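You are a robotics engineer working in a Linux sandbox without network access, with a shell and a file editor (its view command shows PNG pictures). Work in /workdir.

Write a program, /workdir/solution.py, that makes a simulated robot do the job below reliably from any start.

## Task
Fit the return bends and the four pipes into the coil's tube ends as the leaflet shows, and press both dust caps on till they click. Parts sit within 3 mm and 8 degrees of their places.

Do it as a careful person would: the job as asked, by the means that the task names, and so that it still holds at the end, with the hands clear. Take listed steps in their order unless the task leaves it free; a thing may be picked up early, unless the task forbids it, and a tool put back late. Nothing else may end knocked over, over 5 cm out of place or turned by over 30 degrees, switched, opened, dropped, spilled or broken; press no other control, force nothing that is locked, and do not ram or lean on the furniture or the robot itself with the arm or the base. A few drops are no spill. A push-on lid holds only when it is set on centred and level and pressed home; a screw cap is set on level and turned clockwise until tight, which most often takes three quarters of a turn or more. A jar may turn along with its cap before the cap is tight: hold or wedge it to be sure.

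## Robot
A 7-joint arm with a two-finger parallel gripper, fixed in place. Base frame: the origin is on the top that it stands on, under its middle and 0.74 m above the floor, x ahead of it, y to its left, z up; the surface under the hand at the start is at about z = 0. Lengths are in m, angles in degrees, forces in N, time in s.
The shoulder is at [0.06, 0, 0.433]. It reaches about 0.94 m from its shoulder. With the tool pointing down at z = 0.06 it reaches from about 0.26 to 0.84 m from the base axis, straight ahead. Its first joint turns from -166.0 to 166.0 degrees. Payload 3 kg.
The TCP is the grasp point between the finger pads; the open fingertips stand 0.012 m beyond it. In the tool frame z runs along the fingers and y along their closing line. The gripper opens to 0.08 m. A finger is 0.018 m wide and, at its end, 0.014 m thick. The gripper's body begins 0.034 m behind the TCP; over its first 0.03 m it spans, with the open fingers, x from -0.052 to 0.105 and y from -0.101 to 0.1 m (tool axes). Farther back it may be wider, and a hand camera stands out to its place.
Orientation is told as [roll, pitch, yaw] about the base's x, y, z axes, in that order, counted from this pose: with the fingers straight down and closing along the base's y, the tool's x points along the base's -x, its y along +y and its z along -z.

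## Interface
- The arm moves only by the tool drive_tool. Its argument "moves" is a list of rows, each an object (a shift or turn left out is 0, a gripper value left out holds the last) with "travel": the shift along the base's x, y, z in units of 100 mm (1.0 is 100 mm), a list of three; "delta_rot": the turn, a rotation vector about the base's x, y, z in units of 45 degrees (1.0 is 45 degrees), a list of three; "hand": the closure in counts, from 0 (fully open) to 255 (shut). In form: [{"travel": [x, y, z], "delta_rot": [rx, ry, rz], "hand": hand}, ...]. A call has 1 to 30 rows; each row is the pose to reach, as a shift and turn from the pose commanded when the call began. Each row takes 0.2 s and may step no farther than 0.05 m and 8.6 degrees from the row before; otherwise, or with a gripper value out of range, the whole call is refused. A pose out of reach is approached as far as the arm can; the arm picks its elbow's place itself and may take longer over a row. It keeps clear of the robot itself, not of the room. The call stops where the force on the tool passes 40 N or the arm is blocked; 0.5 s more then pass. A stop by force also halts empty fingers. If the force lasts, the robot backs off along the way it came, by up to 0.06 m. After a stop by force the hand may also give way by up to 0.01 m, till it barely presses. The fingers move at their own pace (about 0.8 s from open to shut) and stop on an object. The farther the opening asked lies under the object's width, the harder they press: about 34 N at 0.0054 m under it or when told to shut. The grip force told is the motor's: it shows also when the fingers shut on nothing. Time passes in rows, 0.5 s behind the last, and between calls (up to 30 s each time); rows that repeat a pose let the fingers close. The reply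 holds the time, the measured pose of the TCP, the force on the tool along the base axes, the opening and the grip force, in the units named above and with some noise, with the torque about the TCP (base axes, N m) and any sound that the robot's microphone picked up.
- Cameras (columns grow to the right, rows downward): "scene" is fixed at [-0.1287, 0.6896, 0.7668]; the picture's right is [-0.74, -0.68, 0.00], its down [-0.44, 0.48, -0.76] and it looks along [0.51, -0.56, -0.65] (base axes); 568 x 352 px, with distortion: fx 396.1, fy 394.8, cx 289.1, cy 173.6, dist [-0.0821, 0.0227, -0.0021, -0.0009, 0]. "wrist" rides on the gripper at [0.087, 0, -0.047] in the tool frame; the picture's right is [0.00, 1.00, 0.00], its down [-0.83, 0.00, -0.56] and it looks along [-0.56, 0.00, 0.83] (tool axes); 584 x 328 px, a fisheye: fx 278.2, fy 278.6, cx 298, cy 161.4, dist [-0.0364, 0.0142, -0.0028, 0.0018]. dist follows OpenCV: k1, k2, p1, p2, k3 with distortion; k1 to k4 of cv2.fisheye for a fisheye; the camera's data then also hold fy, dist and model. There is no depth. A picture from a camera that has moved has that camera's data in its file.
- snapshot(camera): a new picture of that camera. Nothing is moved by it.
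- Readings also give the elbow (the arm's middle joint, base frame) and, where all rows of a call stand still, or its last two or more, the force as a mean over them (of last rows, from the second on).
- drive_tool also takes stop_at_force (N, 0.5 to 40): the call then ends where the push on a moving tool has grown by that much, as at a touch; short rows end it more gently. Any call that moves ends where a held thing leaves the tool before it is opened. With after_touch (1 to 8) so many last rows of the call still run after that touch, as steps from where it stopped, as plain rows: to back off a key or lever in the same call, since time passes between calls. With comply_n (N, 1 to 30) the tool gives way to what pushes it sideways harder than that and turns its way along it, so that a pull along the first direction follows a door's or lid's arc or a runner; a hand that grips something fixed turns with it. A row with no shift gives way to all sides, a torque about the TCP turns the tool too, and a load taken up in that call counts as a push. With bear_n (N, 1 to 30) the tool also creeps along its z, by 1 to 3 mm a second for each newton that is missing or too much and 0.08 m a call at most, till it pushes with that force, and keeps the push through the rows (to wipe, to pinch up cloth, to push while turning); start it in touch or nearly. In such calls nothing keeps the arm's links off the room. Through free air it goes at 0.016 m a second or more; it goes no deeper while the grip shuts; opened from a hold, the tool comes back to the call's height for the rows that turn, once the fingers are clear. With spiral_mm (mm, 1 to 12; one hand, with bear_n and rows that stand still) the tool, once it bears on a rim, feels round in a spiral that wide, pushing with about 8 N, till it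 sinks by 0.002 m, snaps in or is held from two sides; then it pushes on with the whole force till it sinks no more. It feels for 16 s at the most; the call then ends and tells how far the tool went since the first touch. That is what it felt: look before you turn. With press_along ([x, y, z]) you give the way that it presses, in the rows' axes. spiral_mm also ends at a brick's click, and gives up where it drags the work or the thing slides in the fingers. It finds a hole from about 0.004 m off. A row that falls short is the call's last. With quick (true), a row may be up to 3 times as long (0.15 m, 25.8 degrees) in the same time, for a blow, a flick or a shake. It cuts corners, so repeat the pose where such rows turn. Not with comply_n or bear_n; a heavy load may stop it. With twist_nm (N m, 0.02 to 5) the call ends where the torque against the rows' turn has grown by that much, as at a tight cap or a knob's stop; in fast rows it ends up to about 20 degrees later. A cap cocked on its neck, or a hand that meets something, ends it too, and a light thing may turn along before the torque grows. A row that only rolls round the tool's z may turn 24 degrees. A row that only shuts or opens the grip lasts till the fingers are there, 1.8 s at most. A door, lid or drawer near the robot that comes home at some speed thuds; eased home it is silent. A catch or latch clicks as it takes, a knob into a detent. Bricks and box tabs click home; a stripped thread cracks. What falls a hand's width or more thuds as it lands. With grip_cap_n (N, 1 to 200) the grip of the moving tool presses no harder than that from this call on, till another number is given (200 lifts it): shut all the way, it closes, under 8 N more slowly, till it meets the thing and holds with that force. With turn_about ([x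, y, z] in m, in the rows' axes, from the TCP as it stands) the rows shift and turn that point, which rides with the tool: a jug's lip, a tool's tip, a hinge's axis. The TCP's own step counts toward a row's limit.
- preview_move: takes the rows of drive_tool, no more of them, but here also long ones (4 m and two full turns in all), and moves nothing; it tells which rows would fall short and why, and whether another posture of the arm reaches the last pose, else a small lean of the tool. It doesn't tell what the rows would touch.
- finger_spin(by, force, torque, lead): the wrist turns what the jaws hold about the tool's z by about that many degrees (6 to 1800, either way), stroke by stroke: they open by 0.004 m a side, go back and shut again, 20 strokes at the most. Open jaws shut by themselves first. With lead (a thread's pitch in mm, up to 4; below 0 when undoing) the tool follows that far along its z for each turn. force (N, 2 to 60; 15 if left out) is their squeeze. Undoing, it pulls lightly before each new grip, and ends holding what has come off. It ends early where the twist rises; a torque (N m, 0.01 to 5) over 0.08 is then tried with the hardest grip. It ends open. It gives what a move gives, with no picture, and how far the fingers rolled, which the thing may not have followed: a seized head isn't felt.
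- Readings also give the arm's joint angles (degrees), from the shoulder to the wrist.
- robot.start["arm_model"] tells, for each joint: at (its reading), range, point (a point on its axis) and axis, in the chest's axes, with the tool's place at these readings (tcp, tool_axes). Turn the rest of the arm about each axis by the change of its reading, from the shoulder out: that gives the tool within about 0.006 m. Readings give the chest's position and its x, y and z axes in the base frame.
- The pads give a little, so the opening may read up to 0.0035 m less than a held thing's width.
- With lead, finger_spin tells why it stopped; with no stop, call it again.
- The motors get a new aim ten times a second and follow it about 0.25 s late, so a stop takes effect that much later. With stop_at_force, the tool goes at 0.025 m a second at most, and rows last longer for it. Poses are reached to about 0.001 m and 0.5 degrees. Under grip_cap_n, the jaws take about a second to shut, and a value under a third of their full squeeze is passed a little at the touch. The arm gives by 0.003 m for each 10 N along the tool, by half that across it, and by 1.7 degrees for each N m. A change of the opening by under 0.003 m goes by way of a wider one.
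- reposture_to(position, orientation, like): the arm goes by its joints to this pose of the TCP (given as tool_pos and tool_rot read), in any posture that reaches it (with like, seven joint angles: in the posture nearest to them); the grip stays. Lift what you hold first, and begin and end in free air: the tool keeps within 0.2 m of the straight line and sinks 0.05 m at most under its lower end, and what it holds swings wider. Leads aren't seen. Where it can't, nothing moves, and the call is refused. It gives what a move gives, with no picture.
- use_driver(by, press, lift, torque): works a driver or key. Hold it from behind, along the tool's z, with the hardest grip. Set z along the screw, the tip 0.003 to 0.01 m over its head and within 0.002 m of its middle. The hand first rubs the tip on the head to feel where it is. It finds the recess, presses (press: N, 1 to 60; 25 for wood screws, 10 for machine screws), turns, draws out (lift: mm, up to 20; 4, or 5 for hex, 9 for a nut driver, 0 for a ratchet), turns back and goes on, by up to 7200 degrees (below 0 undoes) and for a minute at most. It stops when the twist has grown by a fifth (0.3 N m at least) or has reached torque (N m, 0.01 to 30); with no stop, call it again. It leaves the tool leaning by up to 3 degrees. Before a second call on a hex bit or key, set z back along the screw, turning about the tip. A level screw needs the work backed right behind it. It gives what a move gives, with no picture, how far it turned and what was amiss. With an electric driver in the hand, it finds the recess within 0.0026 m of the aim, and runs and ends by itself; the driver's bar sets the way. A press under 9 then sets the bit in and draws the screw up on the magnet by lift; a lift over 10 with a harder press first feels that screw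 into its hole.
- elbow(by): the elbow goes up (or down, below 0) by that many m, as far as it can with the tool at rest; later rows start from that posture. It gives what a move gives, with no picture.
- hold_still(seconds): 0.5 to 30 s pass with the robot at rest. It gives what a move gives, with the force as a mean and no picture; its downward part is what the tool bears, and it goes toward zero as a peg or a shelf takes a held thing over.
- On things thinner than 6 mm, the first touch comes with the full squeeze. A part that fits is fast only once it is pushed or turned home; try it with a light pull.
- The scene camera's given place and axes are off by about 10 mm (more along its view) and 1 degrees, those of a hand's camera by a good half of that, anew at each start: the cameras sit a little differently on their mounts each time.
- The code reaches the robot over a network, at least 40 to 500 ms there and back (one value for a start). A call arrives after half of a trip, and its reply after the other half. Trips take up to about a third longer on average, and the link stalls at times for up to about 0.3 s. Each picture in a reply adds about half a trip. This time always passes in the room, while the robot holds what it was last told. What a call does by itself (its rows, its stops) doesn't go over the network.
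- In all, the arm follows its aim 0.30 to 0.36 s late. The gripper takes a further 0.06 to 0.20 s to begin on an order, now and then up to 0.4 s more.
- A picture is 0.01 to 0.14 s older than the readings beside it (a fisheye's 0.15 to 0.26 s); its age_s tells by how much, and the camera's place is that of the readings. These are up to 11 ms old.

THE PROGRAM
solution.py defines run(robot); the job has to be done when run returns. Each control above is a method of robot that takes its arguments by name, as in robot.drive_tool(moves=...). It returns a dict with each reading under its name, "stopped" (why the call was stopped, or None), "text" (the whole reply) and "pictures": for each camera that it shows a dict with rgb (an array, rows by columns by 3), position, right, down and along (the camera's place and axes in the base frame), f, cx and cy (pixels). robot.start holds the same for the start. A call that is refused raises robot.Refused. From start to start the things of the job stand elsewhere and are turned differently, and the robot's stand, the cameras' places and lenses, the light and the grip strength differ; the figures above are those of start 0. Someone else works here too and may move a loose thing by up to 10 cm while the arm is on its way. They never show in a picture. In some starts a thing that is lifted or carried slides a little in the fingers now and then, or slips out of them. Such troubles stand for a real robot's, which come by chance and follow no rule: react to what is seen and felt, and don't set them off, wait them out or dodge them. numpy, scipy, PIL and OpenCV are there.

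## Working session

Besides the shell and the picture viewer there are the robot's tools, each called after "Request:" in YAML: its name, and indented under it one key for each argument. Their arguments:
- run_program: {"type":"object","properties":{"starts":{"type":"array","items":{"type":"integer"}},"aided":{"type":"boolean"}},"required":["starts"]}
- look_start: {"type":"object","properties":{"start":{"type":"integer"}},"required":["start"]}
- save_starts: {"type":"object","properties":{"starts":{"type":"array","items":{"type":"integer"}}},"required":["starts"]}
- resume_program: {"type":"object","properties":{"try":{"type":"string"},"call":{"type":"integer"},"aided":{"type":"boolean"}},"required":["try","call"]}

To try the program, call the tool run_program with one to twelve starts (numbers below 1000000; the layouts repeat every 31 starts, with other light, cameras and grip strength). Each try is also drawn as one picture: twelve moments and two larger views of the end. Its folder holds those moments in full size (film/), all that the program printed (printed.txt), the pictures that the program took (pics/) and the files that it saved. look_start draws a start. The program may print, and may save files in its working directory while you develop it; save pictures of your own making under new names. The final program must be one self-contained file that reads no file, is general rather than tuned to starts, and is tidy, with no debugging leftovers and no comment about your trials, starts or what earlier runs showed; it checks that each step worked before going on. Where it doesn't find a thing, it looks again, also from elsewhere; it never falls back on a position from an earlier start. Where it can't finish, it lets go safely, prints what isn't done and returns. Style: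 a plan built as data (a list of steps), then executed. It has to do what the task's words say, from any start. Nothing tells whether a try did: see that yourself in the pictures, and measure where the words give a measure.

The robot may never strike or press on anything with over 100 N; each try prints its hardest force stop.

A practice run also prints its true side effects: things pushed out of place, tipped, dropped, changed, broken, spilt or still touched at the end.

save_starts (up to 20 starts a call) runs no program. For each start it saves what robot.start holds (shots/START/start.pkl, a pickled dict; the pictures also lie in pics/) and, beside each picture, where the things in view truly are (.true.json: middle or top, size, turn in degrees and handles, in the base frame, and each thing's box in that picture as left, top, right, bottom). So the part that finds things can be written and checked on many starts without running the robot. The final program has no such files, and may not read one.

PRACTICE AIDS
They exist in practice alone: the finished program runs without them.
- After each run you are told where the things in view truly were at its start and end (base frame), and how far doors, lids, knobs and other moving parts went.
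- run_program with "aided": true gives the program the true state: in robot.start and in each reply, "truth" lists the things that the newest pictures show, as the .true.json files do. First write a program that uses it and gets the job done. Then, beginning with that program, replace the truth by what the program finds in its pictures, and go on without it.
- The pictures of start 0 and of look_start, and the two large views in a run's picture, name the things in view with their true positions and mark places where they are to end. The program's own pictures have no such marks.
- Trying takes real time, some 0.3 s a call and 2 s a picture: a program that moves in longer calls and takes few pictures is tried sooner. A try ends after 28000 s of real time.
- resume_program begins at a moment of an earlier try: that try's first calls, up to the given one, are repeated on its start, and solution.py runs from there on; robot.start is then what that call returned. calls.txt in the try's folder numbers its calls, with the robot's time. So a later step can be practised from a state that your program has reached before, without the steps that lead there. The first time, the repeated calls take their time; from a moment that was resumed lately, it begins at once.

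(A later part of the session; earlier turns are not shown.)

```bash
cd /workdir; sed -n 1600,1913p solution.py
```

```text
            options = [(self.transfer(picks, T), cost) for T, cost in rests]
            return min((replace(first, surcharge=first.surcharge + cost) for first, cost in options),
                       key=lambda transfer: transfer.cost, default=Transfer())

        best, lying = best_by(picks, onward), []
        for yaw in range(0, 360, 45) if picks and best.cost > 15 else ():
            T = spot @ pose(axes=turn(Z, yaw)) @ self.kind.rests[1]
            again = list(self.picks(T))
            lying.append((T, 3 + min(self.transfer(again, goal).cost, best_by(again, onward).cost, 50)))
        return min(best, best_by(picks, lying), key=lambda transfer: transfer.cost)


# ---------------------------------------------------------------- doing the job

SQUEEZE = 0.007  # how far under a part's width the fingers are told to shut
LEAD_IN = 0.018  # the last stretch of a part's way down
IN_TUBE = np.array([0.0002, 0.0002, 0.002, 2, 2, 0.5])
ON_PIPE = np.array([0.001, 0.001, 0.0005, 1, 1, 0.5])


class Handler(Scout):
    """Takes parts and puts them down."""

    def __init__(self, robot):
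        super().__init__(robot)
        self.grasp = None
        self.failures = []  # tool poses that have not worked

    def planner(self, kind, others):
        return Planner(self.bench, kind, others, self.arm.q, self.failures, self.rng)

    def hover_over(self, stop):
        """Goes to where the way to a stop begins. Tells whether the arm can follow that way."""
        if self.travel(stop.hover) and self.arm.reaches(shifted(stop.tool, stop.lead), stop.tool):
            return True
        self.failures.append(stop.tool)
        return False

    def close_in(self, part, stop):
        """Goes over a part and has a last look at it. Gives the move by which the stop has to be corrected."""
        if not self.hover_over(stop):
            raise Setback(f"the arm would fall short of the {part.kind.name}")
        self.arm.grip(stop.gap)
        seen, match = refine(part, [self.look(settled=True)], self.others(part), RESTING)
        if match < 0.45 or length(apply(seen, part.kind.middle) - part.middle) > 0.004:
            self.parts.remove(part)
            raise Setback(f"the {part.kind.name} is not where it was", part.middle)
        if part.kind is not BEND and part.pose[2, 2] ** 2 > 0.5:
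            seen = pose(seen[:3, 3], part.pose[:3, :3])
        correction, part.pose = seen @ inv(part.pose), seen
        return correction

    def take(self, part, transfer):
        """Grasps a part and lifts it into free air."""
        arm, pick, grasp = self.arm, transfer.stops[0], transfer.grasp
        tool = self.close_in(part, pick) @ pick.tool
        way_out = shifted(tool, pick.lead), arm.tool
        arrived = arm.ease_to(tool, pick.lead)
        entry = arm.aim
        if arrived:
            arm.grip(grasp.width - SQUEEZE if grasp.inserts else 0)
        slack = 0.0035 if grasp.inserts else 0.01
        if not arrived or arm.gap < grasp.width / 2 or abs(arm.gap - grasp.width + 0.001) > slack:
            self.failures.append(pick.tool)
            arm.grip(pick.gap, entry)
            arm.line(*way_out[not arrived:], stop_at_force=15)
            raise Setback(f"the fingers did not get hold of the {part.kind.name}", part.middle)
        self.parts.remove(part)
        offset = apply(inv(arm.tool), tool[:3, 3]) * (1, 0, 1)
        self.held, self.grasp = Part(part.kind, shifted(inv(grasp.tool), offset)), grasp
        arm.line(*way_out, stop_at_force=15)
        self.check_hold()

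    def shove(self, part, transfer):
        """Pushes a part along with the shut fingertips and sees where that has left it."""
        arm, touch = self.arm, transfer.stops[0]
        correction = self.close_in(part, replace(touch, gap=0.06))
        tool, hover = shifted(touch.tool, (correction @ touch.tool - touch.tool)[:3, 3] * (1, 1, 0)), arm.tool
        arm.grip(0)
        arm.ease_to(tool, touch.lead)
        if apart(arm.tool, tool)[0] < 0.004:
            arm.line(transfer.goal @ inv(touch.tool) @ arm.aim, step=0.0014, stop_at_force=8)
        arm.line(hover, stop_at_force=15)
        self.failures.append(touch.tool)
        self.parts.remove(part)
        self.search(transfer.goal[:3, 3], 0.07)

    def hold(self):
        """The part in the fingers, as a pick that has been made."""
        return [Transfer(replace(self.grasp, tool=inv(self.held.pose)), surcharge=0)]

    def carry(self, goal):
        """Brings the held part over a goal. Gives the stop at which it is to be let go."""
        for _ in range(4):
            for stop in self.planner(self.held.kind, self.parts).transfer(self.hold(), goal).stops:
                if self.hover_over(stop):
                    return stop
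        raise Setback(f"the {self.held.kind.name} cannot be put there as it is held")

    def press_home(self, tool):
        """Pushes the held part into its tubes or onto its pipe. Tells whether it went in."""
        arm = self.arm
        arm.sounds.clear()
        arm.lower(LEAD_IN, 10)
        if 0.003 < arm.tool[2, 3] - tool[2, 3] < LEAD_IN and not arm.clicked:
            # A bend held by its width may swivel when its feet are dragged, so a fresh grasp is tried first.
            missed_before = any(apart(tool, other)[0] < 0.02 for other in self.failures)
            if self.grasp.width < PITCH or missed_before:
                arm.feel_in(10)
        return arm.clicked if self.held.kind is CAP else arm.tool[2, 3] - tool[2, 3] < 0.007

    def put(self, goal):
        """Lowers the held part till it bears at a goal, lets go and withdraws."""
        arm, stop = self.arm, self.carry(goal)
        hover = arm.tool
        down = arm.ease_to(shifted(stop.tool, LEAD_IN * Z), (LEAD - LEAD_IN) * Z)
        if goal[2, 3] > 0.05:
            down = down and self.press_home(stop.tool)
        else:
            arm.lower(LEAD_IN if down else 0, 4)
            down = True
        if down and arm.squeeze > 5:
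            arm.line(arm.tool)
            arm.grip(max(stop.gap, arm.gap + 0.004))
            self.parts.append(Part(self.held.kind, stop.spot))
            self.held = None
        arm.line(shifted(arm.aim, max(stop.tool[2, 3] + LEAD - arm.aim[2, 3], 0) * Z), hover, stop_at_force=15)
        if not self.held:
            return self.parts[-1]
        self.check_hold()
        self.failures.append(stop.tool)
        raise Setback(f"the {self.held.kind.name} does not go down all the way", stop.spot[:3, 3], 0.06)

    def put_aside(self, rest):
        """Puts the held part on a resting place and sees how it has come to rest."""
        part = self.put(rest)
        self.parts.remove(part)
        self.search(part.middle, 0.05)

    def let_go(self):
        """Lets go of anything held once it is borne from below, and takes the hand clear."""
        arm = self.arm
        if self.held:
            planner = self.planner(self.held.kind, self.parts)
            q = planner.room.viewpoints([planner.free_spot(arm.tool[:3, 3])], 0.2, self.load(), self.rng)
            if len(q):
                self.travel(q[np.argmin(tool_pose(q)[:, 2, 2])])
            arm.line(shifted(arm.tool, -arm.tool[2, 3] * Z), step=0.005, stop_at_force=3)
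            arm.grip(arm.gap + 0.008)
            self.held = None
        arm.line(shifted(arm.tool, max(0.25 - arm.tool[2, 3], 0) * Z), stop_at_force=15)


class Fitter(Handler):
    """Gets the parts into their places."""

    def __init__(self, robot):
        super().__init__(robot)
        self.plights = {}

    def occupant(self, place):
        return next((part for part in self.parts if part.place is place), None)

    def next_goal(self, kind):
        return next(self.goal(place) for place in PLACES if place.kind is kind and not self.occupant(place))

    def plight(self, part):
        """How hard the part would be to pick up if it were left till the last of its kind."""
        if part not in self.plights:
            last = max(k for k, place in enumerate(PLACES) if place.kind is part.kind)
            others = [Part(place.kind, self.goal(place)) for place in PLACES[:last]]
            others += [other for other in self.parts if KINDS.index(other.kind) > KINDS.index(part.kind)]
            planner = self.planner(part.kind, others)
            self.plights[part] = min(planner.cheapest(planner.picks(part.pose)).cost, 15)
        return self.plights[part]

    def way_aside(self, part):
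        """How to get a part to a resting place or into the open, or first the loose part that is in the way of that."""
        def detour(part, absent=()):
            planner = self.planner(part.kind, [other for other in self.others(part) if other not in absent])
            picks = planner.any_picks(part.pose)
            transfer = planner.detour(picks, part.middle, self.next_goal(part.kind))
            doubtful = not transfer.stops or planner.cheapest(picks).cost > (DOUBTFUL if part.pose[2, 2] < 0.9 else 30)
            shove = planner.shove(part.pose) if doubtful and not part.in_stand else Transfer()
            return shove if shove.stops and (shove.stops[0].cost < 12 or not transfer.stops) else transfer

        transfer = detour(part)
        near = [other for other in self.loose() if other is not part and length(other.middle - part.middle) < 0.15
                and not (other.in_stand and transfer.cost < 35)]
        if near and (not transfer.grasp or transfer.stops[0].cost > 3):
            ideal = detour(part, near)
            if ideal.cost + 3 < transfer.cost:
                hand = apply(ideal.stops[0].tool, np.r_[BODY, finger_points(ideal.stops[0].gap)])
                obstacle = min(near, key=lambda other: length(hand[:, None] - other.spine).min())
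                clearing = detour(obstacle)
                if clearing.stops:
                    return obstacle, clearing
        return part, transfer

    def choose(self, place):
        """The loose part to handle next for a place, how, and whether that fits it."""
        for part in sorted(self.loose(), key=self.plight):
            if self.plight(part) > HEMMED_IN and not part.in_stand:
                self.plights[part] = HEMMED_IN
                self.search(part.middle, 0.04)
                first, transfer = self.way_aside(part) if part in self.parts else (part, Transfer())
                if transfer.stops and transfer.stops[0].cost < 12:
                    del self.plights[part]
                    return first, transfer, False
        options = []
        for part in self.loose():
            if part.kind is place.kind:
                planner = self.planner(part.kind, self.others(part))
                options.append((part, planner.transfer(planner.picks(part.pose), self.goal(place)), True))
        for part, _, _ in sorted(options, key=lambda option: -option[0].pose[2, 2]):
            if min(transfer.cost - 25 * (not final) for _, transfer, final in options) > 12 and not part.in_stand:
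                first, transfer = self.way_aside(part)
                options.append((first, replace(transfer, surcharge=transfer.surcharge + 1), False))
        options = [option for option in options if option[1].stops]
        if not options:
            self.survey()
            raise Setback(f"no {place.kind.name} is to be had")
        return min(options, key=lambda option: option[1].cost - 1.2 * min(self.plight(option[0]), HEMMED_IN))

    def seated(self, part, views):
        """Measures a fitted part. Tells whether it sits in its place."""
        give = ON_PIPE if part.kind is CAP else IN_TUBE
        seen, match = refine(part, best_views(views, part.spine), self.others(part), give, part.pose)
        seen = shifted(seen, max(self.goal(part.place)[2, 3] - seen[2, 3], 0) * Z)
        if match > 0.4 and self.sits_in(Part(part.kind, seen), part.place):
            part.pose = seen
        return part.pose is seen

    def confirm(self, part, views):
        """Makes sure that a fitted part sits in its place, looking closer in case of doubt."""
        if not self.seated(part, views) and not self.seated(part, self.tour(part.spine, 0.17, 3)):
            self.parts.remove(part)
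            raise Setback(f"the {part.place.name} does not sit right", part.middle, 0.06)

    def fit(self, place):
        while not self.occupant(place):
            part, transfer, final = self.choose(place)
            if not transfer.grasp:
                self.shove(part, transfer)
                raise Setback(f"one {part.kind.name} had to be pushed into the open")
            self.take(part, transfer)
            if not final:
                self.put_aside(transfer.goal)
                raise Setback(f"one {part.kind.name} had to be moved first")
            part = self.put(transfer.goal)
            part.place = place
            self.confirm(part, [self.look()])

    def inspect(self, places):
        """Looks at the places from several sides, after filling any that has been found wanting."""
        for place in places:
            self.fit(place)
        views = []
        for side in (-1, 1):
            parts = [self.occupant(place) for place in places if side * place.pose[1, 3] > 0]
            views += self.tour(np.concatenate([part.spine for part in parts]), 0.2, 3)
        for place in places:
            self.confirm(self.occupant(place), views)

    def free_hand(self):
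        if self.held:
            kind = self.held.kind
            rest = self.planner(kind, self.parts).detour(self.hold(), self.arm.tool[:3, 3], self.next_goal(kind)).goal
            if rest is None:
                self.let_go()
                raise Setback(f"the {kind.name} could not be taken to a resting place", self.arm.tool[:3, 3])
            self.put_aside(rest)

    def recover(self, setback):
        """Frees the hand and has a look round after a setback."""
        self.free_hand()
        if setback.around is not None:
            self.arm.grip(0.06)
            self.search(setback.around, setback.radius)

    def persist(self, action, *arguments):
        """Tries a step again after each setback, for a while."""
        setback = None
        for _ in range(20):
            try:
                if setback:
                    self.recover(setback)
                return action(self, *arguments)
            except Setback as latest:
                print(latest)
                setback = latest
        raise setback


PLAN = ([("find the coil", Fitter.find_coil), ("measure the coil", Fitter.measure_coil),
         ("find the parts", Fitter.survey)]
        + [(f"fit the {place.name}", Fitter.fit, place) for place in TUBE_PLACES]
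        + [("check the bends and the pipes", Fitter.inspect, TUBE_PLACES)]
        + [(f"press on the {place.name}", Fitter.fit, place) for place in CAP_PLACES]
        + [("check the piped coil", Fitter.inspect, PLACES)])


def run(robot):
    fitter, left = Fitter(robot), list(PLAN)
    try:
        while left:
            fitter.persist(*left[0][1:])
            left.pop(0)
    except (Setback, robot.Refused) as reason:
        print(f"Not done ({reason}):", "; ".join(step[0] for step in left))
    else:
        print("All the parts are in their places, and both caps have clicked.")
    with suppress(Setback, robot.Refused):
        fitter.let_go()
```

```bash
cd /workdir; sed -n 480,900p solution.py
```

```text
def stepping_stones(start, goal, spread, rng, count=120):
    """Random postures that may lie on a route: just above its ends, and higher up between them."""
    lifted = [follow(q[None], shifted(tool_pose(q)[0], lift * (Z + rng.normal(0, 0.4, 3))))[0][0]
              for q in (start, goal) for lift in np.linspace(0.03, 0.1, 6)]
    nodes = start + rng.choice([0, 0, 0.25, 0.5, 0.75, 1, 1], (count, 1)) * (goal - start)
    raised = np.c_[heading(tool_pose(nodes)[:, :3, 3] - SHOULDER), rng.choice(RAISED, count), nodes[:, 6]]
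    shares = rng.uniform(0.1, 1, (count, 1)) * (np.arange(7) < rng.choice([4, 7, 7], (count, 1)))
    return np.clip(np.r_[lifted, nodes + shares * (raised - nodes) + rng.normal(0, spread, (count, 7))], LOW + 3, HIGH - 3)


@dataclass(eq=False)
class Bench:
    frame: np.ndarray
    card_foot: np.ndarray = field(default_factory=lambda: np.full(MAP_SIZE[1], 0.15))  # x for each map column
    bare: np.ndarray = field(default_factory=lambda: np.zeros((0, 3)))  # points well inside the bench top

    def local(self, points):
        return apply(inv(self.frame), points)

    def cells(self, points):
        local = self.local(points)
        rows, columns = [np.clip(np.rint((local[..., k] - MAP_CORNER[k]) * 1000).astype(int), 0, MAP_SIZE[k] - 1)
                         for k in (0, 1)]
        return rows, columns, local[..., 2]

    def heights(self, solids):
        """A map of the heights, in 0.1 mm, of the cards, the fixtures and further convex solids."""
        x, y = [MAP_CORNER[k] + np.arange(MAP_SIZE[k], dtype=np.float32) / 1000 for k in (0, 1)]
        cards = (np.clip((x[:, None] - self.card_foot) * CARD_SLOPE, 0, CARD_TOP) * 1e4).astype(np.int16)
        cards[(x[:, None] > WALL_X) | ((x[:, None] > WALL_X - 0.08) & (np.abs(y) > 0.6))] = 15000
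        solids = ([corners(*box) for box in FIXTURES] + [TUBE_END[-1] + end for end in TUBES]
                  + [self.local(solid) for solid in solids])
        tops = np.zeros(MAP_SIZE, np.int16)
        for solid in sorted(solids, key=lambda s: s[:, 2].max()):
            hull = cv2.convexHull(np.int32((solid[:, :2] - MAP_CORNER)[:, ::-1] * 16000))
            cv2.fillConvexPoly(tops, hull, int(solid[:, 2].max() * 1e4), shift=4)
        return np.maximum(tops, cards)


class Room:
    """Clearances of the hand and the arm among the fixtures and the given parts."""

    def __init__(self, bench, parts):
        self.bench = bench
        self.heights = bench.heights([piece for part in parts for piece in part.pieces])
        grown, layers = np.where(self.heights > 0, self.heights, np.int16(-1000)), []
        for mm in range(MARGINS[-1] + 1):
            if mm in MARGINS:
                layers.append(grown + np.int16(10 * mm))
            grown = cv2.dilate(grown, cv2.getStructuringElement((cv2.MORPH_CROSS, cv2.MORPH_RECT)[mm % 2], (3, 3)))
        self.layers = layers
        pipes = [bench.local(part.pieces).reshape(-1, 3) for part in parts if part.kind is not BEND]
        self.tall = TALL_THINGS + [(points.min(0), points.max(0)) for points in pipes]

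    def height(self, points):
        return self.heights[self.bench.cells(points)[:2]] / 1e4

    def clearance(self, points):
        """For each set of points: its distance from the things on the bench (negative: it hits), and its height."""
        rows, columns, z = self.bench.cells(points)
        gaps = np.full(len(points), MARGINS[-1] / 1000)
        sets, lowest = np.broadcast_to(np.arange(len(points))[:, None], z.shape), z.min(1)
        for layer, mm in zip(self.layers[::-1], [*MARGINS[-2::-1], -1]):
            within = z * 1e4 < layer[rows, columns]
            rows, columns, z, sets = rows[within], columns[within], z[within], sets[within]
            gaps[sets] = mm / 1000
        near = base_distance(points[:, ::40]).min(1) < 0.1
        gaps[near] = np.minimum(gaps[near], base_distance(points[near]).min(1))
        return gaps, lowest

    def crowding(self, points, margins):
        """For each set of points: how many come within each of the margins (mm) of something, all told."""
        rows, columns, z = self.bench.cells(points)
        gaps = 1000 * np.minimum(base_distance(points), z)
        return sum(((z * 1e4 < self.layers[list(MARGINS).index(mm)][rows, columns]) | (gaps < mm)).sum(1) ** 0.5
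                   for mm in margins)

    def body_cost(self, tools):
        gap, height = self.clearance(apply(tools, BODY))
        return 2.5 * shortfall(np.minimum(gap, height), 0.003, 0.016)

    def finger_cost(self, tools, gaps, widths):
        """How tight it is for fingers that come with these gaps and shut to these widths."""
        gap, height = self.clearance(apply(tools, finger_points(gaps)))
        shut = np.minimum(*self.clearance(apply(tools, finger_points(widths))))
        return 2.5 * shortfall(gap, 0, 0.004) + 0.5 * shortfall(height, 0.0005, 0.002) + np.where(shut < 0, np.inf, 0)

    def hand_gap(self, tools, load):
        return np.minimum(*self.clearance(apply(tools, np.r_[BODY, load])))

    def arm_gaps(self, q):
        """The arm's distance from the robot itself, and that of its forearm and wrist from the room."""
        balls, own = arm_balls(q)
        arm = BALLS[:, 0] < 6
        p = self.bench.local(balls[:, arm])
        card = ((self.bench.card_foot.min() - p[..., 0]) * CARD_SLOPE + p[..., 2]) / np.hypot(CARD_SLOPE, 1)
        gaps = [p[..., 2] - 0.03, WALL_X - p[..., 0], np.maximum(card, p[..., 2] - CARD_TOP)]
        return own, (np.min(gaps + [box_distance(p, *box) for box in self.tall], 0) - BALLS[arm, 4]).min(1)

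    def strain(self, q):
        """How awkward each posture is."""
        own, room = self.arm_gaps(q)
        elbow_room = np.minimum(2.5 * (HIGH[3] - q[:, 3]), (q[:, 3] - 30) / 2)
        other_room = np.delete(np.minimum(q - LOW, HIGH - q), 3, 1).min(1)
        return (3 * shortfall(np.minimum(elbow_room, other_room), 2, 16) + 5 * shortfall(own, 0.012, 0.06)
                + 3 * shortfall(room, 0.01, 0.05) + 0.6 * (q[:, 2] / 90) ** 2
                + 0.5 * (q[:, 4] / 90) ** 2 + (np.abs(q[:, 4]) > 100))

    def ways_out(self, tool, load, plumb):
        """Runs of shifts that take the hand from a pose into free air, each with how much tighter it gets."""
        up, lifts = unit(Z - tool[2, 1] * tool[:3, 1]), np.arange(0, 0.2, LEAD / 2)
        upright = np.minimum(lifts, LEAD * plumb)
        for way in turn(tool[:3, 1], np.array([0, -15, 15, -30, 30, -45, 45, -60, 60])) @ up:
            shifts = np.outer(upright, Z) + np.outer(lifts - upright, way)
            body, carried = [np.minimum(*self.clearance(apply(shifted(tool, shifts), points))) for points in (BODY, load)]
            costs = np.maximum.accumulate(2.5 * shortfall(body, 0.002, 0.016)
                                          + np.where((carried < 0) & (lifts > 0.02), np.inf, 0))
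            merit = np.minimum(body, carried) - 0.06 * lifts - (shifts[:, 2] < 0.055) - np.isinf(costs)
            if merit.max() > 0:
                yield costs[merit.argmax()] - costs[0], shifts[:merit.argmax() + 1]

    def approach(self, tool, way_out, near):
        """The strain of the best move to a pose along a way, and the posture in which that move begins."""
        q = postures(tool, SWINGS).reshape(-1, 7)
        q = q[joint_room(q) > 0.8]
        cost = np.zeros(len(q))
        for shift in [*way_out[:-1:2], way_out[-1]]:
            if not len(q):
                return np.inf, None
            higher, reached = follow(q, shifted(tool, shift)) if shift.any() else (q, True)
            cost = np.maximum(cost, self.strain(higher) + shortfall(-np.abs(higher - q).max(1), -30, -10))
            keep = reached & np.isfinite(cost)
            q, cost = higher[keep], cost[keep]
        if not len(q):
            return np.inf, None
        cost = cost + np.abs(q - near).max(1) / 500
        return cost.min(), q[cost.argmin()]

    def route(self, start, goal, load, rng, direct):
        """Postures through which straight joint moves lead from start to goal, or None."""
        def gaps(q):
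            return np.c_[(*self.arm_gaps(q), self.hand_gap(shifted(tool_pose(q), -0.01 * Z), load))]

        ample = np.array([0.045, 0.03, 0.02])
        ends = np.array([start, goal])
        at_ends = gaps(ends) - 0.002
        floor = min(tool_pose(ends)[:, 2, 3].min() - 0.015, 0.18)

        def free(q, leeway):
            """Whether the gaps are ample; within some degrees of the ends they may be as tight as they are there."""
            away = np.abs(q[:, None] - ends).max(2)[:, :, None]
            needed = np.minimum(at_ends, ample * (1 - leeway / 40)) + np.maximum(away - leeway, 0) * 0.0006
            return (gaps(q) >= np.minimum(needed.min(1), ample)).all(1) & (tool_pose(q)[:, 2, 3] > floor)

        def passable(a, b, leeway):
            return free(np.linspace(a, b, int(np.abs((b - a) / (2, 2, 2, 2, 4, 4, 6)).max()) + 2), leeway).all()

        if direct and passable(start, goal, 4):
            return [goal]
        for spread, leeway in ((0, 4), (8, 10), (20, 25), (45, 25)):
            nodes = stepping_stones(start, goal, spread, rng)
            nodes = np.r_[ends, nodes[free(nodes, leeway) & (nodes[:, 3] > 40)][:60]]
            lengths = length(nodes[:, None] - nodes) + 40
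            lengths[0, 1] = lengths[1, 0] = 0
            checked = set()
            for _ in range(250):
                onward, path = dijkstra(lengths, indices=1, return_predecessors=True)[1], [0]
                while onward[path[-1]] >= 0:
                    path.append(onward[path[-1]])
                if path[-1] != 1:
                    break
                for a, b in zip(path, path[1:]):
                    if (a, b) not in checked and not passable(nodes[a], nodes[b], leeway):
                        lengths[a, b] = lengths[b, a] = 0
                        break
                    checked.add((a, b))
                else:
                    return list(nodes[path[1:]])
        return None

    def viewpoints(self, targets, distance, load, rng, tries=1500):
        """Easy postures in which the wrist camera looks at one of the targets from about that far."""
        cameras = (turn(Z, rng.uniform(0, 360, tries)) @ turn(X, 180 - 50 * np.sqrt(rng.uniform(0, 1, tries)))
                   @ turn(Z, rng.uniform(0, 360, tries)))
        eyes = rng.choice(targets, tries) - cameras[:, :, 2] * distance * rng.uniform(0.85, 1.2, (tries, 1))
        q = postures(pose(eyes, cameras @ turn(X, -6)) @ inv(CAMERA_MOUNT), rng.normal(0, 25, tries)).reshape(-1, 7)
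        q = q[joint_room(q) > 4]
        q = q[(self.strain(q) < 0.3) & (angle(tool_pose(q)[:, :3, 2], -Z) < 50)][:300]
        return q[self.hand_gap(shifted(tool_pose(q), -0.03 * Z), load) >= 0.02]


# ---------------------------------------------------------------- seeing

WARM = 0.075  # copper, brass and yellow are warmer than this; all else on the bench is not
UNSEEN = 0.5  # the match of a part that is hidden: it speaks neither for nor against it
CELL = 0.004  # the step of lattices that are searched
ROBOT_BOXES = [PEDESTAL, ((-0.1, -0.1, 0), (0.135, 0.1, 0.5))]


def sample(image, uv):
    flat = np.float32(uv).reshape(-1, 2)
    rows = np.zeros((len(flat) // 256 + 1, 256, 2), np.float32)
    rows.reshape(-1, 2)[:len(flat)] = flat
    return cv2.remap(image, rows, None, cv2.INTER_LINEAR).ravel()[:len(flat)].reshape(uv.shape[:-1])


def disc(radius):
    return cv2.getStructuringElement(cv2.MORPH_ELLIPSE, (2 * radius + 1,) * 2)


def behind(eye, points, boxes):
    """Which points lie in or behind one of the boxes."""
    rays = points.reshape(-1, 3) - eye
    hidden = np.zeros(len(rays), bool)
    slowness = 1 / (rays.T + 1e-12)
    span = rays.min(0, initial=0), rays.max(0, initial=0)
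    for low, high in np.array(boxes) - eye:
        if (high > span[0]).all() and (low < span[1]).all():
            a, b = low[:, None] * slowness, high[:, None] * slowness
            hidden |= np.minimum(a, b).max(0, initial=0) < np.maximum(a, b).min(0, initial=1)
    return hidden.reshape(points.shape[:-1])


def robust_fit(misses, x, give, scale):
    """Moves x to where the misses are least, heeding those beyond scale less and keeping x within about give of 0."""
    stiffness = 2 / give ** 2
    for _ in range(4):
        miss = misses(x)
        rates = np.array([misses(x + 1e-6 * step) - miss for step in np.eye(len(x))]) * 1e6
        weighted = rates / (1 + (miss / scale) ** 2)
        x = x - np.linalg.solve(weighted @ rates.T + np.diag(stiffness), weighted @ miss + stiffness * x)
    return x


@dataclass(eq=False)
class Camera:
    """What all views of a run share."""
    mount: np.ndarray = field(default_factory=CAMERA_MOUNT.copy)
    greens: list = field(default_factory=list)  # the bench top's colour in each picture
    bench: Bench = None

    def balanced(self, rgb):
        """The picture without its colour cast, judged by the green bench top."""
        pixels = np.float32(rgb[::4, ::4].reshape(-1, 3))
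        green = pixels[(pixels[:, 1] > 1.15 * pixels[:, 0] + 8) & (pixels[:, 1] > pixels[:, 2])]
        if len(green) > len(pixels) / 8:
            self.greens.append(np.median(green / green[:, 1:2], 0))
        return rgb * np.float32((0.7, 1, 0.86) / np.median(self.greens, 0) if self.greens else (1, 1, 1))


class View:
    """One picture of the wrist camera."""

    def __init__(self, camera, picture, tool, gap):
        self.camera, self.tool, self.gap = camera, tool, gap
        self.focal, self.centre = np.array([picture["f"], picture["fy"]]), np.array([picture["cx"], picture["cy"]])
        self.distortion = np.r_[picture["dist"][::-1], 1]
        red, green, blue = cv2.split(cv2.GaussianBlur(camera.balanced(np.asarray(picture["rgb"])), (0, 0), 0.6))
        total = red + green + blue + 30
        self.light, self.glow = 0.3 * red + 0.6 * green + 0.1 * blue, red - 0.25 * green - 0.75 * blue
        self.warmth = self.glow / total
        self.warm = cv2.morphologyEx(np.uint8(self.warmth > WARM), cv2.MORPH_CLOSE, disc(2))
        self.yellow = np.uint8((green - blue > 0.2 * total) & (green > 0.7 * red))
        self.green = np.uint8((green - red > 0.055 * total) & (green > blue))
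        self.lit = cv2.circle(np.zeros_like(self.warm), tuple(map(int, self.centre)), int(1.02 * picture["f"]), 1, -1)
        self.lit = cv2.erode(self.lit, disc(3), borderValue=0)

    @property
    def eye(self):
        return apply(self.tool, self.camera.mount[:3, 3])

    def pixels(self, local):
        """Where points given in the camera's frame appear."""
        aside = np.hypot(local[..., 0], local[..., 1]) + 1e-12
        off_axis = np.minimum(np.arctan2(aside, local[..., 2]), 1.5)
        scale = off_axis * np.polyval(self.distortion, off_axis ** 2) / aside
        return local[..., :2] * scale[..., None] * self.focal + self.centre

    def project(self, points):
        return self.pixels(apply(inv(self.tool @ self.camera.mount), points))

    def sees(self, points, tool=None):
        """Which points show in this picture, or would with the tool in another pose."""
        tool = self.tool if tool is None else tool
        lens = tool @ self.camera.mount
        seen = sample(self.lit, self.pixels(apply(inv(lens), points))) > 0
        screens = [(tool, hand_boxes(self.gap)), (pose(), ROBOT_BOXES)]
        for frame, boxes in screens + ([(self.camera.bench.frame, FIXTURES)] if self.camera.bench else []):
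            seen[seen] = ~behind(apply(inv(frame), lens[:3, 3]), apply(inv(frame), points[seen]), boxes)
        return seen

    def paint(self, *stacks):
        """A mask of stacks of convex pieces."""
        mask = np.zeros_like(self.warm)
        for pieces in stacks:
            for uv in self.project(pieces):
                if length(uv - self.centre).min() < 1.1 * self.focal[0]:
                    cv2.fillConvexPoly(mask, cv2.convexHull(np.int32(uv * 16)), 1, shift=4)
        return mask

    def known(self, parts):
        """A mask of the coil's own warm pieces and of the given parts."""
        fixed = [(TUBE_END + TUBES[:, None, None]).reshape(-1, 48, 3), np.array([corners(*box) for box in BRACKETS])]
        return self.paint(*[apply(self.camera.bench.frame, pieces) for pieces in fixed], *[p.pieces for p in parts])

    def strange(self, parts):
        """A mask of what is warm and none of the known things."""
        return self.warm & (1 - cv2.dilate(self.known(parts), disc(3)))

    def outline(self, pieces):
        """Points on the silhouette of a stack of convex pieces, and its outward normals there."""
        points, normals, hulls = [], [], []
        for piece, uv in zip(pieces, self.project(pieces)):
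            a = cv2.convexHull(np.float32(uv), returnPoints=False)[:, 0]
            b = np.roll(a, -1)
            sides = uv[b] - uv[a]
            outward, marks = unit(sides[:, ::-1] * (1, -1)), np.r_[0, np.cumsum(length(sides))]
            share, side = np.modf(np.interp(np.arange(0, marks[-1], 2.0), marks, np.arange(len(marks))))
            side = side.astype(int) % len(a)
            points.append(piece[a[side]] + share[:, None] * (piece[b[side]] - piece[a[side]]))
            normals.append(outward[side])
            hulls.append((outward, dot(outward, uv[a])))
        points, normals = np.concatenate(points), np.concatenate(normals)
        beside = self.project(points) + 0.15 * normals
        outer = np.all([(beside @ outward.T - offsets).max(1) > 0 for outward, offsets in hulls], 0)
        return points[outer], normals[outer]

    def edges(self, pieces, clutter, reach):
        """Matches the silhouette with the edges of warm areas, up to reach pixels away.

        Gives the matched points, their edge pixels and normals, and how many points should have shown."""
        points, normals = self.outline(pieces)
        uv = self.project(points)
        shows = self.sees(points) & (sample(clutter, uv + 3.5 * normals) == 0)
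        points, normals, uv = points[shows], normals[shows], uv[shows]
        steps = np.arange(-reach - 2.5, reach + 2.6, 0.5)
        lines = uv[:, None] + steps[:, None] * normals[:, None]
        glow, warm = sample(self.glow, lines), sample(self.warmth, lines) > WARM
        fall = glow[:, 3:-7] + glow[:, 4:-6] - glow[:, 6:-4] - glow[:, 7:-3]
        leaves = warm[:, :-10] & ~warm[:, 10:]
        rows, edge = np.arange(len(uv)), np.clip(np.argmax(fall * leaves, 1), 1, fall.shape[1] - 2)
        before, at, after = fall[rows, edge - 1], fall[rows, edge], fall[rows, edge + 1]
        found = leaves[rows, edge] & (at >= np.maximum(np.maximum(before, after), 12))
        offset = steps[edge + 5] + 0.25 * (before - after) / np.minimum(before - 2 * at + after, -1e-6)
        return points[found], (uv + offset[:, None] * normals)[found], normals[found], len(points)


def pattern_scores(view, frame, count, yaws):
    """How well the 24 tube ends show (1 at best), for each yaw and for each spot of a lattice round a frame."""
    gaps = np.array([tube(row, column) for row in (FRONT, BACK) for column in [-1, 12, *np.arange(-0.5, 12)]])
    weights = np.r_[np.full(len(TUBES), 0.5 / len(TUBES)), np.full(len(gaps), -0.5 / len(gaps))]
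    span, size = CELL * np.arange(-count - 60, count + 61), 2 * count + 1
    plane = apply(frame, grid(span, span, [RIM_Z - 0.007]))
    seen = view.sees(plane) & (angle(view.eye - plane, Z) < 55)
    flat = np.float32((2.0 * sample(view.warm, view.project(plane)) - 1) * seen).reshape(len(span), -1)
    flat = cv2.GaussianBlur(flat, (0, 0), 0.6)
    for yaw in yaws:
        offsets = 60 + np.rint(np.r_[TUBES, gaps] @ turn(Z, yaw).T / CELL).astype(int)
        yield sum(float(w) * flat[i:i + size, j:j + size] for w, (i, j, _) in zip(weights, offsets))


def peak(scores):
    """The best score of a lattice, and where it lies."""
    cell = np.array(np.unravel_index(scores.argmax(), scores.shape)) - len(scores) // 2
    return scores.max(), np.r_[CELL * cell, 0]


def spot_coil(view):
    """How well the coil shows anywhere in a view, and the bench frame that this gives."""
    below = view.eye * (1, 1, 0)
    peaks = [peak(scores) for scores in pattern_scores(view, pose(below), 130, range(180))]
    yaw = np.argmax([score for score, _ in peaks])
    score, middle = peaks[yaw][0], below + peaks[yaw][1]
    return score, pose(middle, turn(Z, yaw if dot(turn(Z, yaw) @ X, middle - SHOULDER) > 0 else yaw + 180))


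def align(camera, views):
    """Shifts the camera's mount and the bench frame to where all views agree on the pattern of tube ends."""
    camera.mount, frame = CAMERA_MOUNT, camera.bench.frame
    scores = [next(pattern_scores(view, frame, 26, [0])) for view in views]

    def agreed(offset):
        shifts = [(inv(frame) @ view.tool)[:2, :3] @ offset / CELL for view in views]
        return peak(sum(ndimage.shift(s, shift, order=1) for s, shift in zip(scores, shifts)) / len(views))

    span = np.arange(-0.021, 0.022, 0.003)
    offset = max(grid(span, span, span[1::3]), key=lambda offset: agreed(offset)[0] - 100 * dot(offset, offset))
    camera.mount, camera.bench.frame = shifted(CAMERA_MOUNT, offset), frame @ pose(agreed(offset)[1])


def calibrate(camera, views, reaches):
    """Fits the camera's mount and the bench frame to the tube ends. Gives the worst tube's share of matched outline."""
    def bench_frame(x):
        return pose(x[:3], turn(Z, np.degrees(x[3])))

    def misses(x):
        tubes, mount = bench_frame(x), nudged(CAMERA_MOUNT, x[4:])
        return np.concatenate([dot(view.pixels(apply(inv(view.tool @ mount) @ tubes, m[:, :3])) - m[:, 3:5], m[:, 5:7])
                               for view, m in zip(views, matches)])

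    frame, offset = camera.bench.frame, inv(CAMERA_MOUNT) @ camera.mount
    x = np.r_[frame[:3, 3], np.radians(heading(frame[:3, 0])), offset[:3, 3], np.radians(rotvec(pose(), offset))]
    give = np.array([10, 10, 0.0002, 100] + [0.001] * 3 + [0.002] * 3)
    for reach in reaches:
        ends = apply(camera.bench.frame, TUBE_END + TUBES[:, None, None])
        matches, expected = [], np.zeros(len(TUBES))
        for view in views:
            clutter, rows = view.known([]), [np.zeros((0, 8))]
            for k in np.flatnonzero(view.sees(ends[:, -1, -1]) & (angle(view.eye - ends[:, -1, -1], Z) < 55)):
                points, uv, normals, count = view.edges(ends[k], clutter, reach)
                rows.append(np.c_[camera.bench.local(points), uv, normals, np.full(len(uv), k)])
                expected[k] += count
            matches.append(np.concatenate(rows))
        x = robust_fit(misses, x, give, reach / 3)
        camera.bench.frame, camera.mount = bench_frame(x), nudged(CAMERA_MOUNT, x[4:])
    close = np.concatenate(matches)[np.abs(misses(x)) < 1.2, 7].astype(int)
    return (np.bincount(close, minlength=len(TUBES)) / (expected + 5)).min()


def map_bench(bench, views):
    """Finds the cards' feet and the bench top's extent from where the green top shows."""
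```

```bash
cd /workdir; sed -n 900,1260p solution.py
```

```text
    """Finds the cards' feet and the bench top's extent from where the green top shows."""
    cell = 4
    x, y = [MAP_CORNER[k] + np.arange(0, MAP_SIZE[k], cell) / 1000 for k in (0, 1)]
    plane = apply(bench.frame, grid(x, y, [0]))
    green = np.any([sample(view.green & view.lit, view.project(plane)) for view in views], 0).reshape(len(x), len(y))
    covered = cv2.morphologyEx(np.uint8(~green), cv2.MORPH_OPEN, np.ones((12, 12), np.uint8)) > 0
    cards = (covered & (x[:, None] > 0.155)) | (x[:, None] > WALL_X)
    feet = ndimage.grey_closing(x[cards.argmax(0)], 110 // cell)  # what is narrower than this is no card
    bench.card_foot = np.repeat(ndimage.minimum_filter1d(feet, 3), cell) - cell / 1000
    bench.bare = plane[ndimage.distance_transform_edt(~covered).ravel() * cell > 50]


def refine(part, views, others, give, frame=None, reaches=(5, 3, 2)):
    """Fits a part's pose to its outline. Gives the pose and the share of the outline that matches.

    give tells how far the pose may be off along (m) and about (degrees) the axes of frame."""
    frame = pose(part.middle) if frame is None else frame
    give, change = np.r_[give[:3], np.radians(give[3:])], np.zeros(6)
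    shape = apply(inv(frame), part.pieces)
    clutter = [view.known(others) for view in views]

    def misses(x):
        return np.concatenate([dot(view.project(apply(nudged(frame, x), points)) - uv, normals)
                               for view, (points, uv, normals) in zip(views, matches)])

    for reach in reaches:
        at, matches, expected = nudged(frame, change), [], 0
        for view, mask in zip(views, clutter):
            points, uv, normals, count = view.edges(apply(at, shape), mask | view.paint(apply(at, shape)), reach)
            matches.append((apply(inv(at), points), uv, normals))
            expected += count
        if expected < 15:
            return part.pose, UNSEEN
        change = robust_fit(misses, change, give, reach / 3)
    return nudged(frame, change) @ inv(frame) @ part.pose, np.sum(np.abs(misses(change)) < 1.3) / expected


def clouds(views, parts, voxels):
    """Clusters of the voxels that look warm from all sides and belong to none of the known things."""
    masks = [view.strange(parts) for view in views]
    voxels = voxels[sum(sample(mask, view.project(voxels)) for view, mask in zip(views, masks)) >= 2]
    votes, vetoes, rays = 0, 0, 0
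    for view, mask in zip(views, masks):
        uv, seen = view.project(voxels), view.sees(voxels) & (length(voxels - view.eye) < 0.65)
        vote = seen & (sample(mask, uv) > 0)
        votes, rays = votes + vote, rays + unit(voxels - view.eye) * vote[:, None]
        vetoes = vetoes + (seen & (sample(cv2.dilate(view.warm, disc(1)), uv) == 0))
    voxels = voxels[(votes >= 2 + 3 * vetoes) & (length(rays) < 0.985 * votes)]
    if not len(voxels):
        return []
    cells = np.rint((voxels - voxels.min(0)) / 0.005).astype(int)
    filled = np.zeros(cells.max(0) + 1, bool)
    filled[tuple(cells.T)] = True
    labels = ndimage.label(filled, np.ones((3, 3, 3)))[0][tuple(cells.T)]
    found = [voxels[labels == label] for label in np.flatnonzero(np.bincount(labels) >= 20)]
    return sorted(found, key=len, reverse=True)


def best_views(views, points, count=5):
    """The nearest views of the points, from different sides."""
    middle = points.mean(0)
    rays = np.array([view.eye - middle for view in views])
    merit = np.array([view.sees(points).mean() ** 2 for view in views]) / length(rays) * (length(rays) < 0.65)
    chosen = []
    while len(chosen) < count and merit.max() > 0.1:
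        chosen.append(merit.argmax())
        merit = merit * np.clip(angle(rays, rays[chosen[-1]]) / 30, 0, 1)
    return [views[k] for k in chosen]


def rough_poses(kind, seeds, cloud, views, others):
    """Of the seed poses, those that come to cover the cloud's pixels best while staying inside the warm areas."""
    radii, evidence = kind.balls[:, 3], []
    for view in views:
        uv = view.project(cloud)
        uv = uv[sample(view.strange(others), uv) > 0]
        depth = cv2.distanceTransform(view.warm, cv2.DIST_L2, 5) - cv2.distanceTransform(1 - view.warm, cv2.DIST_L2, 5)
        evidence.append((view, uv[::len(uv) // 30 + 1], depth, length(cloud.mean(0) - view.eye) / view.focal[0]))

    def misses(poses):
        balls, rows = apply(poses, kind.balls[:, :3] - kind.middle), []
        for view, pixels, depth, metres in evidence:
            uv = view.project(balls)
            rows.append((radii - sample(depth, uv) * metres) * view.sees(balls))
            rows.append((length(uv[..., None, :, :] - pixels[:, None]) * metres - radii).min(-1))
        rows.append(2 * (0.8 * radii - balls[..., 2]))
        return np.log1p(np.maximum(np.concatenate(rows, -1), 0) / 0.004)

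    poses = seeds @ pose(kind.middle)
    poses = poses[np.argsort(length(misses(poses)))[:len(seeds) // 50 + 4]]
    steps = np.diag([0.0005] * 3 + [0.025] * 3)
    for _ in range(10):
        miss = misses(poses)
        rates = misses(nudged(poses[:, None], steps)) - miss[:, None]
        change = np.linalg.solve(rates @ rates.swapaxes(1, 2) + 0.03 * np.eye(6), -rates @ miss[..., None])
        poses = nudged(poses, change[..., 0] @ steps)
    chosen = []
    for T in poses[np.argsort(length(misses(poses)))] @ pose(-kind.middle):
        if all(angle(T[:3, 2], other[:3, 2]) > 25 for other in chosen):
            chosen.append(T)
    return chosen[:2]


def tidied(kind, T, bench):
    """The pose, set exactly into a stable pose on the bench where it nearly is in one; and whether it was."""
    if kind is not BEND:
        across = np.cross(Z, T[:3, 2]) if 30 < angle(T[:3, 2], Z) < 150 else np.cross(bench.frame[:3, 1], T[:3, 2])
        T = pose(T[:3, 3], np.c_[unit(across), unit(np.cross(T[:3, 2], across)), T[:3, 2]])
    elif T[2, 1] < 0:
        T = T @ pose(axes=turn(Z, 180))
    for rest in kind.rests:
        stable = pose(bench.frame[2, 3] * Z, turn(Z, heading(T[:3, 0]))) @ rest
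        offset = apply(T, kind.middle) - apply(stable, kind.middle)
        if apart(stable, T)[1] < (20 if kind is CAP else 6) and abs(offset[2]) < 0.0025:
            return shifted(stable, offset * (1, 1, 0)), True
    return T, False


LOOSE = np.array([0.005, 0.005, 0.005, 10, 10, 10])
RESTING = np.array([0.005, 0.005, 0.0001, 0.1, 0.1, 10])


def openness(face, views):
    """How much the views speak for an end of a cap being the open one, which is darker inside than on its rim."""
    votes = 0
    for view in views:
        facing = dot(unit(view.eye - face[:3, 3]), -face[:3, 2])
        inside, rim = [view.project(apply(face, ring(radius, 0))) for radius in (3.5, 9)]
        if facing > 0.25 and view.sees(face[None, :3, 3])[0]:
            ratio = np.median(sample(view.light, inside)) / (np.median(sample(view.light, rim)) + 1)
            votes += facing ** 2 * np.clip(0.82 - ratio, -0.2, 0.2)
    return votes


def measured(part, views, others):
    """The part as the views show it, and the share of its outline that matches."""
    fitted, match = refine(part, views, others, LOOSE)
    if part.kind is CAP:
        fitted = max(fitted, fitted @ CAP.rests[2], key=lambda T: openness(T, views) + 0.001 * T[2, 2])
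    fitted, resting = tidied(part.kind, fitted, views[0].camera.bench)
    if resting:
        fitted, match = refine(Part(part.kind, fitted), views, others, RESTING, reaches=(2,))
    return Part(part.kind, fitted), match


def identify(cloud, views, kinds, others):
    """The part of one of these kinds that a cloud is, or None."""
    views = best_views(views, cloud)
    if len(views) < 2:
        return None
    yellow = np.mean([sample(view.yellow, view.project(cloud)).mean() for view in views])
    kinds, best = [kind for kind in kinds if (yellow > 0.25 if kind is CAP else yellow < 0.7)], (None, 0.55)
    for thorough in (False, True):
        for kind in kinds:
            axes = np.concatenate([turn(Z, np.arange(0, 360, 15)) @ rest[:3, :3] for rest in kind.rests[:2]])
            middles = cloud.mean(0)
            if thorough:
                axes = Rotation.random(1200, random_state=0).as_matrix()
                middles = middles + (np.resize(cloud, (1200, 3)) - middles) * np.linspace(0, 1, 1200)[:, None] ** 2
            for rough in rough_poses(kind, pose(middles, axes) @ pose(-kind.middle), cloud, views, others):
                for slide in (0, *either_way(0.007, 0.014)) if kind in (OUTLET, INLET) else (0,):
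                    found = measured(Part(kind, rough @ pose(slide * Z)), views, others)
                    best = found if found[1] > best[1] else best
                if best[1] > 0.8:
                    return best[0]
    return best[0]


# ---------------------------------------------------------------- moving


class Setback(Exception):
    """Something did not go as planned, but may be tried again after a look round a point."""

    def __init__(self, what, around=None, radius=0.12):
        super().__init__(what)
        self.around, self.radius = around, radius


class Arm:
    """The robot's controls in absolute poses."""

    def __init__(self, robot):
        self.robot, self.sounds = robot, []
        self.note(robot.start)
        self.aim = self.tool

    def note(self, reply):
        spin = Rotation.from_euler("xyz", reply["tool_rot"], degrees=True).as_matrix()
        self.tool, self.q = pose(reply["tool_pos"], spin @ DOWN), np.array(reply["joint angles"])
        self.gap, self.squeeze, self.support = reply["finger_gap"], reply["grasp_force"], reply["contact_force"][2]
        if reply.get("heard"):
            self.sounds.append(str(reply["heard"]))

    @property
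    def clicked(self):
        return any(word in sound for sound in self.sounds for word in ("snap", "click"))

    def arrive(self, reply, aim):
        """Notes a move's reply. Tells whether the move ran to its end."""
        self.note(reply)
        whole = not reply["stopped"] and "out of reach" not in reply["text"]
        self.aim = aim if whole else self.tool
        return whole

    def rows(self, poses):
        return [{"travel": (10 * (T[:3, 3] - self.aim[:3, 3])).tolist(),
                 "delta_rot": (rotvec(self.aim, T) / 45).tolist()} for T in poses]

    def path(self, goals, step=0.015):
        poses = [self.aim]
        for goal in goals:
            shift, spin = apart(poses[-1], goal)
            count = min(int(max(shift / step, spin / 6)) + 1, 29 // len(goals))
            poses += list(between(poses[-1], goal, np.arange(1, count + 1) / count))
        return poses[1:]

    def reaches(self, *goals):
        return "would fall short" not in self.robot.preview_move(moves=self.rows(self.path(goals)))

    def line(self, *goals, step=0.015, rest=0, **options):
        """Goes in straight lines through the goals. Tells whether it got to the last."""
        moves = self.rows(self.path(goals, step) + rest * [goals[-1]])
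        return self.arrive(self.robot.drive_tool(moves=moves, **options), goals[-1])

    def ease_to(self, goal, offset):
        """Moves gently to a pose by way of an offset from it, taking up what the arm falls short. Tells if it got there."""
        aim = shifted(goal, offset)
        for target, step in ((aim, 0.015), (goal, 0.003)):
            if not self.line(aim, step=step, rest=1, stop_at_force=6):
                return False
            for _ in range(2):
                if np.greater(apart(self.tool, target), (0.0006, 0.6)).any():
                    self.line(target @ inv(self.tool) @ self.aim, rest=1, stop_at_force=8)
            aim = shifted(self.aim, -offset)
        return apart(self.tool, goal)[0] < 0.003

    def lower(self, depth, force):
        """Goes down by about that much, or as far as it takes till the tool bears on something."""
        for stretch, step in [(depth, 0.002)] + [(0.002, 0.001)] * 5:
            whole = self.line(shifted(self.aim, -stretch * Z), step=step, rest=1, stop_at_force=force)
            if not whole or self.support > force / 2:
                return

    def feel_in(self, force):
        """Presses down, feeling round in a spiral for the hole."""
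        reply = self.robot.drive_tool(moves=[{}] * 4, bear_n=force, spiral_mm=5, press_along=[0, 0, -1])
        self.note(reply)
        self.aim = self.tool

    def swing(self, q, halvings=3):
        """Goes by the joints to a posture, in shorter pieces where the robot refuses that."""
        goal = tool_pose(q)[0]
        angles = Rotation.from_matrix(goal[:3, :3] @ DOWN).as_euler("xyz", degrees=True)
        try:
            reply = self.robot.reposture_to(position=goal[:3, 3].tolist(), orientation=angles.tolist(), like=q.tolist())
        except self.robot.Refused:
            if np.less(apart(self.tool, goal), (0.03, 15)).all() and np.abs(q - self.q).max() < 25:
                return self.line(goal, stop_at_force=10)
            return halvings > 0 and all(self.swing(piece, halvings - 1) for piece in ((self.q + q) / 2, q))
        return self.arrive(reply, goal)

    def grip(self, gap, at=None):
        at, counts = self.aim if at is None else at, int(round(255 * (1 - np.clip(gap / WIDEST, 0, 1))))
        move = {} if at is self.aim else self.rows([at])[0]
        self.arrive(self.robot.drive_tool(moves=[{**move, "hand": counts}] * 2), at)

    def wait(self, seconds=0.5):
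        self.note(self.robot.hold_still(seconds=seconds))

    def picture(self):
        return self.robot.snapshot(camera="wrist")["pictures"]["wrist"]


def hops(start, goal):
    """A straight joint move, cut up until the tool stays near a straight line in each piece."""
    path = tool_pose(np.linspace(start, goal, 13))[:, :3, 3]
    sag = min(path[0, 2], path[-1, 2]) - path[:, 2].min()
    if sag < 0.03 and length(path - np.linspace(path[0], path[-1], 13)).max() < 0.13:
        return [goal]
    return hops(start, (start + goal) / 2) + hops((start + goal) / 2, goal)


# ---------------------------------------------------------------- finding the things

WORK_AREA = np.array([(-0.42, -0.66), (0.3, 0.66)])  # in the bench frame


class Scout:
    """Moves the arm about and keeps track of where the things are."""

    def __init__(self, robot):
        self.arm, self.camera, self.rng = Arm(robot), Camera(), np.random.default_rng(0)
        self.parts, self.views = [], []
        self.held = None  # the part in the fingers, posed in the tool frame

    @property
    def bench(self):
        return self.camera.bench

    def others(self, part):
        return [other for other in self.parts if other is not part]

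    def loose(self):
        return [part for part in self.parts if not part.place]

    def goal(self, place):
        """Where a place is in the base frame; a cap's place goes with the top of its pipe."""
        goal = self.bench.frame @ place.pose
        for pipe in self.parts if place.kind is CAP else []:
            top = apply(pipe.pose, (CAP_SEAT_Z - SEAT_Z + 0.01) * Z)
            if pipe.kind is OUTLET and pipe.place and length(top - goal[:3, 3]) < 0.03:
                return shifted(goal, (top - goal[:3, 3]) * (1, 1, 0))
        return goal

    def sits_in(self, part, place):
        off = inv(self.goal(place)) @ part.pose
        in_line = part.kind is not BEND or abs(off[1, 0]) < 0.1
        return part.kind is place.kind and length(off[:3, 3]) < 0.0025 and angle(off[:3, 2], Z) < 6.5 and in_line

    def missing(self):
        return [kind for kind in KINDS if sum(part.kind is kind for part in self.parts) < kind.count]

    def load(self):
        return load_points(self.arm.gap, self.held)

    def check_hold(self):
        if self.held and self.arm.squeeze < 5:
            kind, self.held = self.held.kind, None
            raise Setback(f"the {kind.name} slipped out of the fingers", self.arm.tool[:3, 3], 0.18)

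    def look(self, settled=False):
        if not settled:
            self.arm.wait()
        self.views = self.views[-29:] + [View(self.camera, self.arm.picture(), self.arm.tool, self.arm.gap)]
        return self.views[-1]

    def travel(self, goal):
        """Goes through free air to a posture. Tells whether there was a way."""
        room = Room(self.bench, self.parts)
        for tried in range(4):
            route = room.route(self.arm.q, goal, self.load(), self.rng, direct=not tried)
            there = route and all(self.arm.swing(q) for a, b in zip([self.arm.q] + route, route) for q in hops(a, b))
            self.check_hold()
            if there:
                return True
            if not route:
                outward = unit((self.arm.tool[:3, 3] - SHOULDER) * (1, 1, 0))
                self.arm.line(shifted(self.arm.tool, 0.02 * Z + 0.01 * outward), stop_at_force=10)
        return False

    def look_from(self, q):
        if not self.travel(q):
            raise Setback("the arm found no way")
        return self.look()

    def find_coil(self):
        """Looks round from above the cards until the pattern of tube ends shows."""
        self.arm.line(shifted(self.arm.tool, max(0.34 - self.arm.tool[2, 3], 0) * Z), step=0.03)
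        side, best = np.sign(self.arm.q[0]) or 1, (0.4, None, None)
        for count, bearing in enumerate(side * np.array([45, 0, -45, -90, -20, 20, 90])):
```

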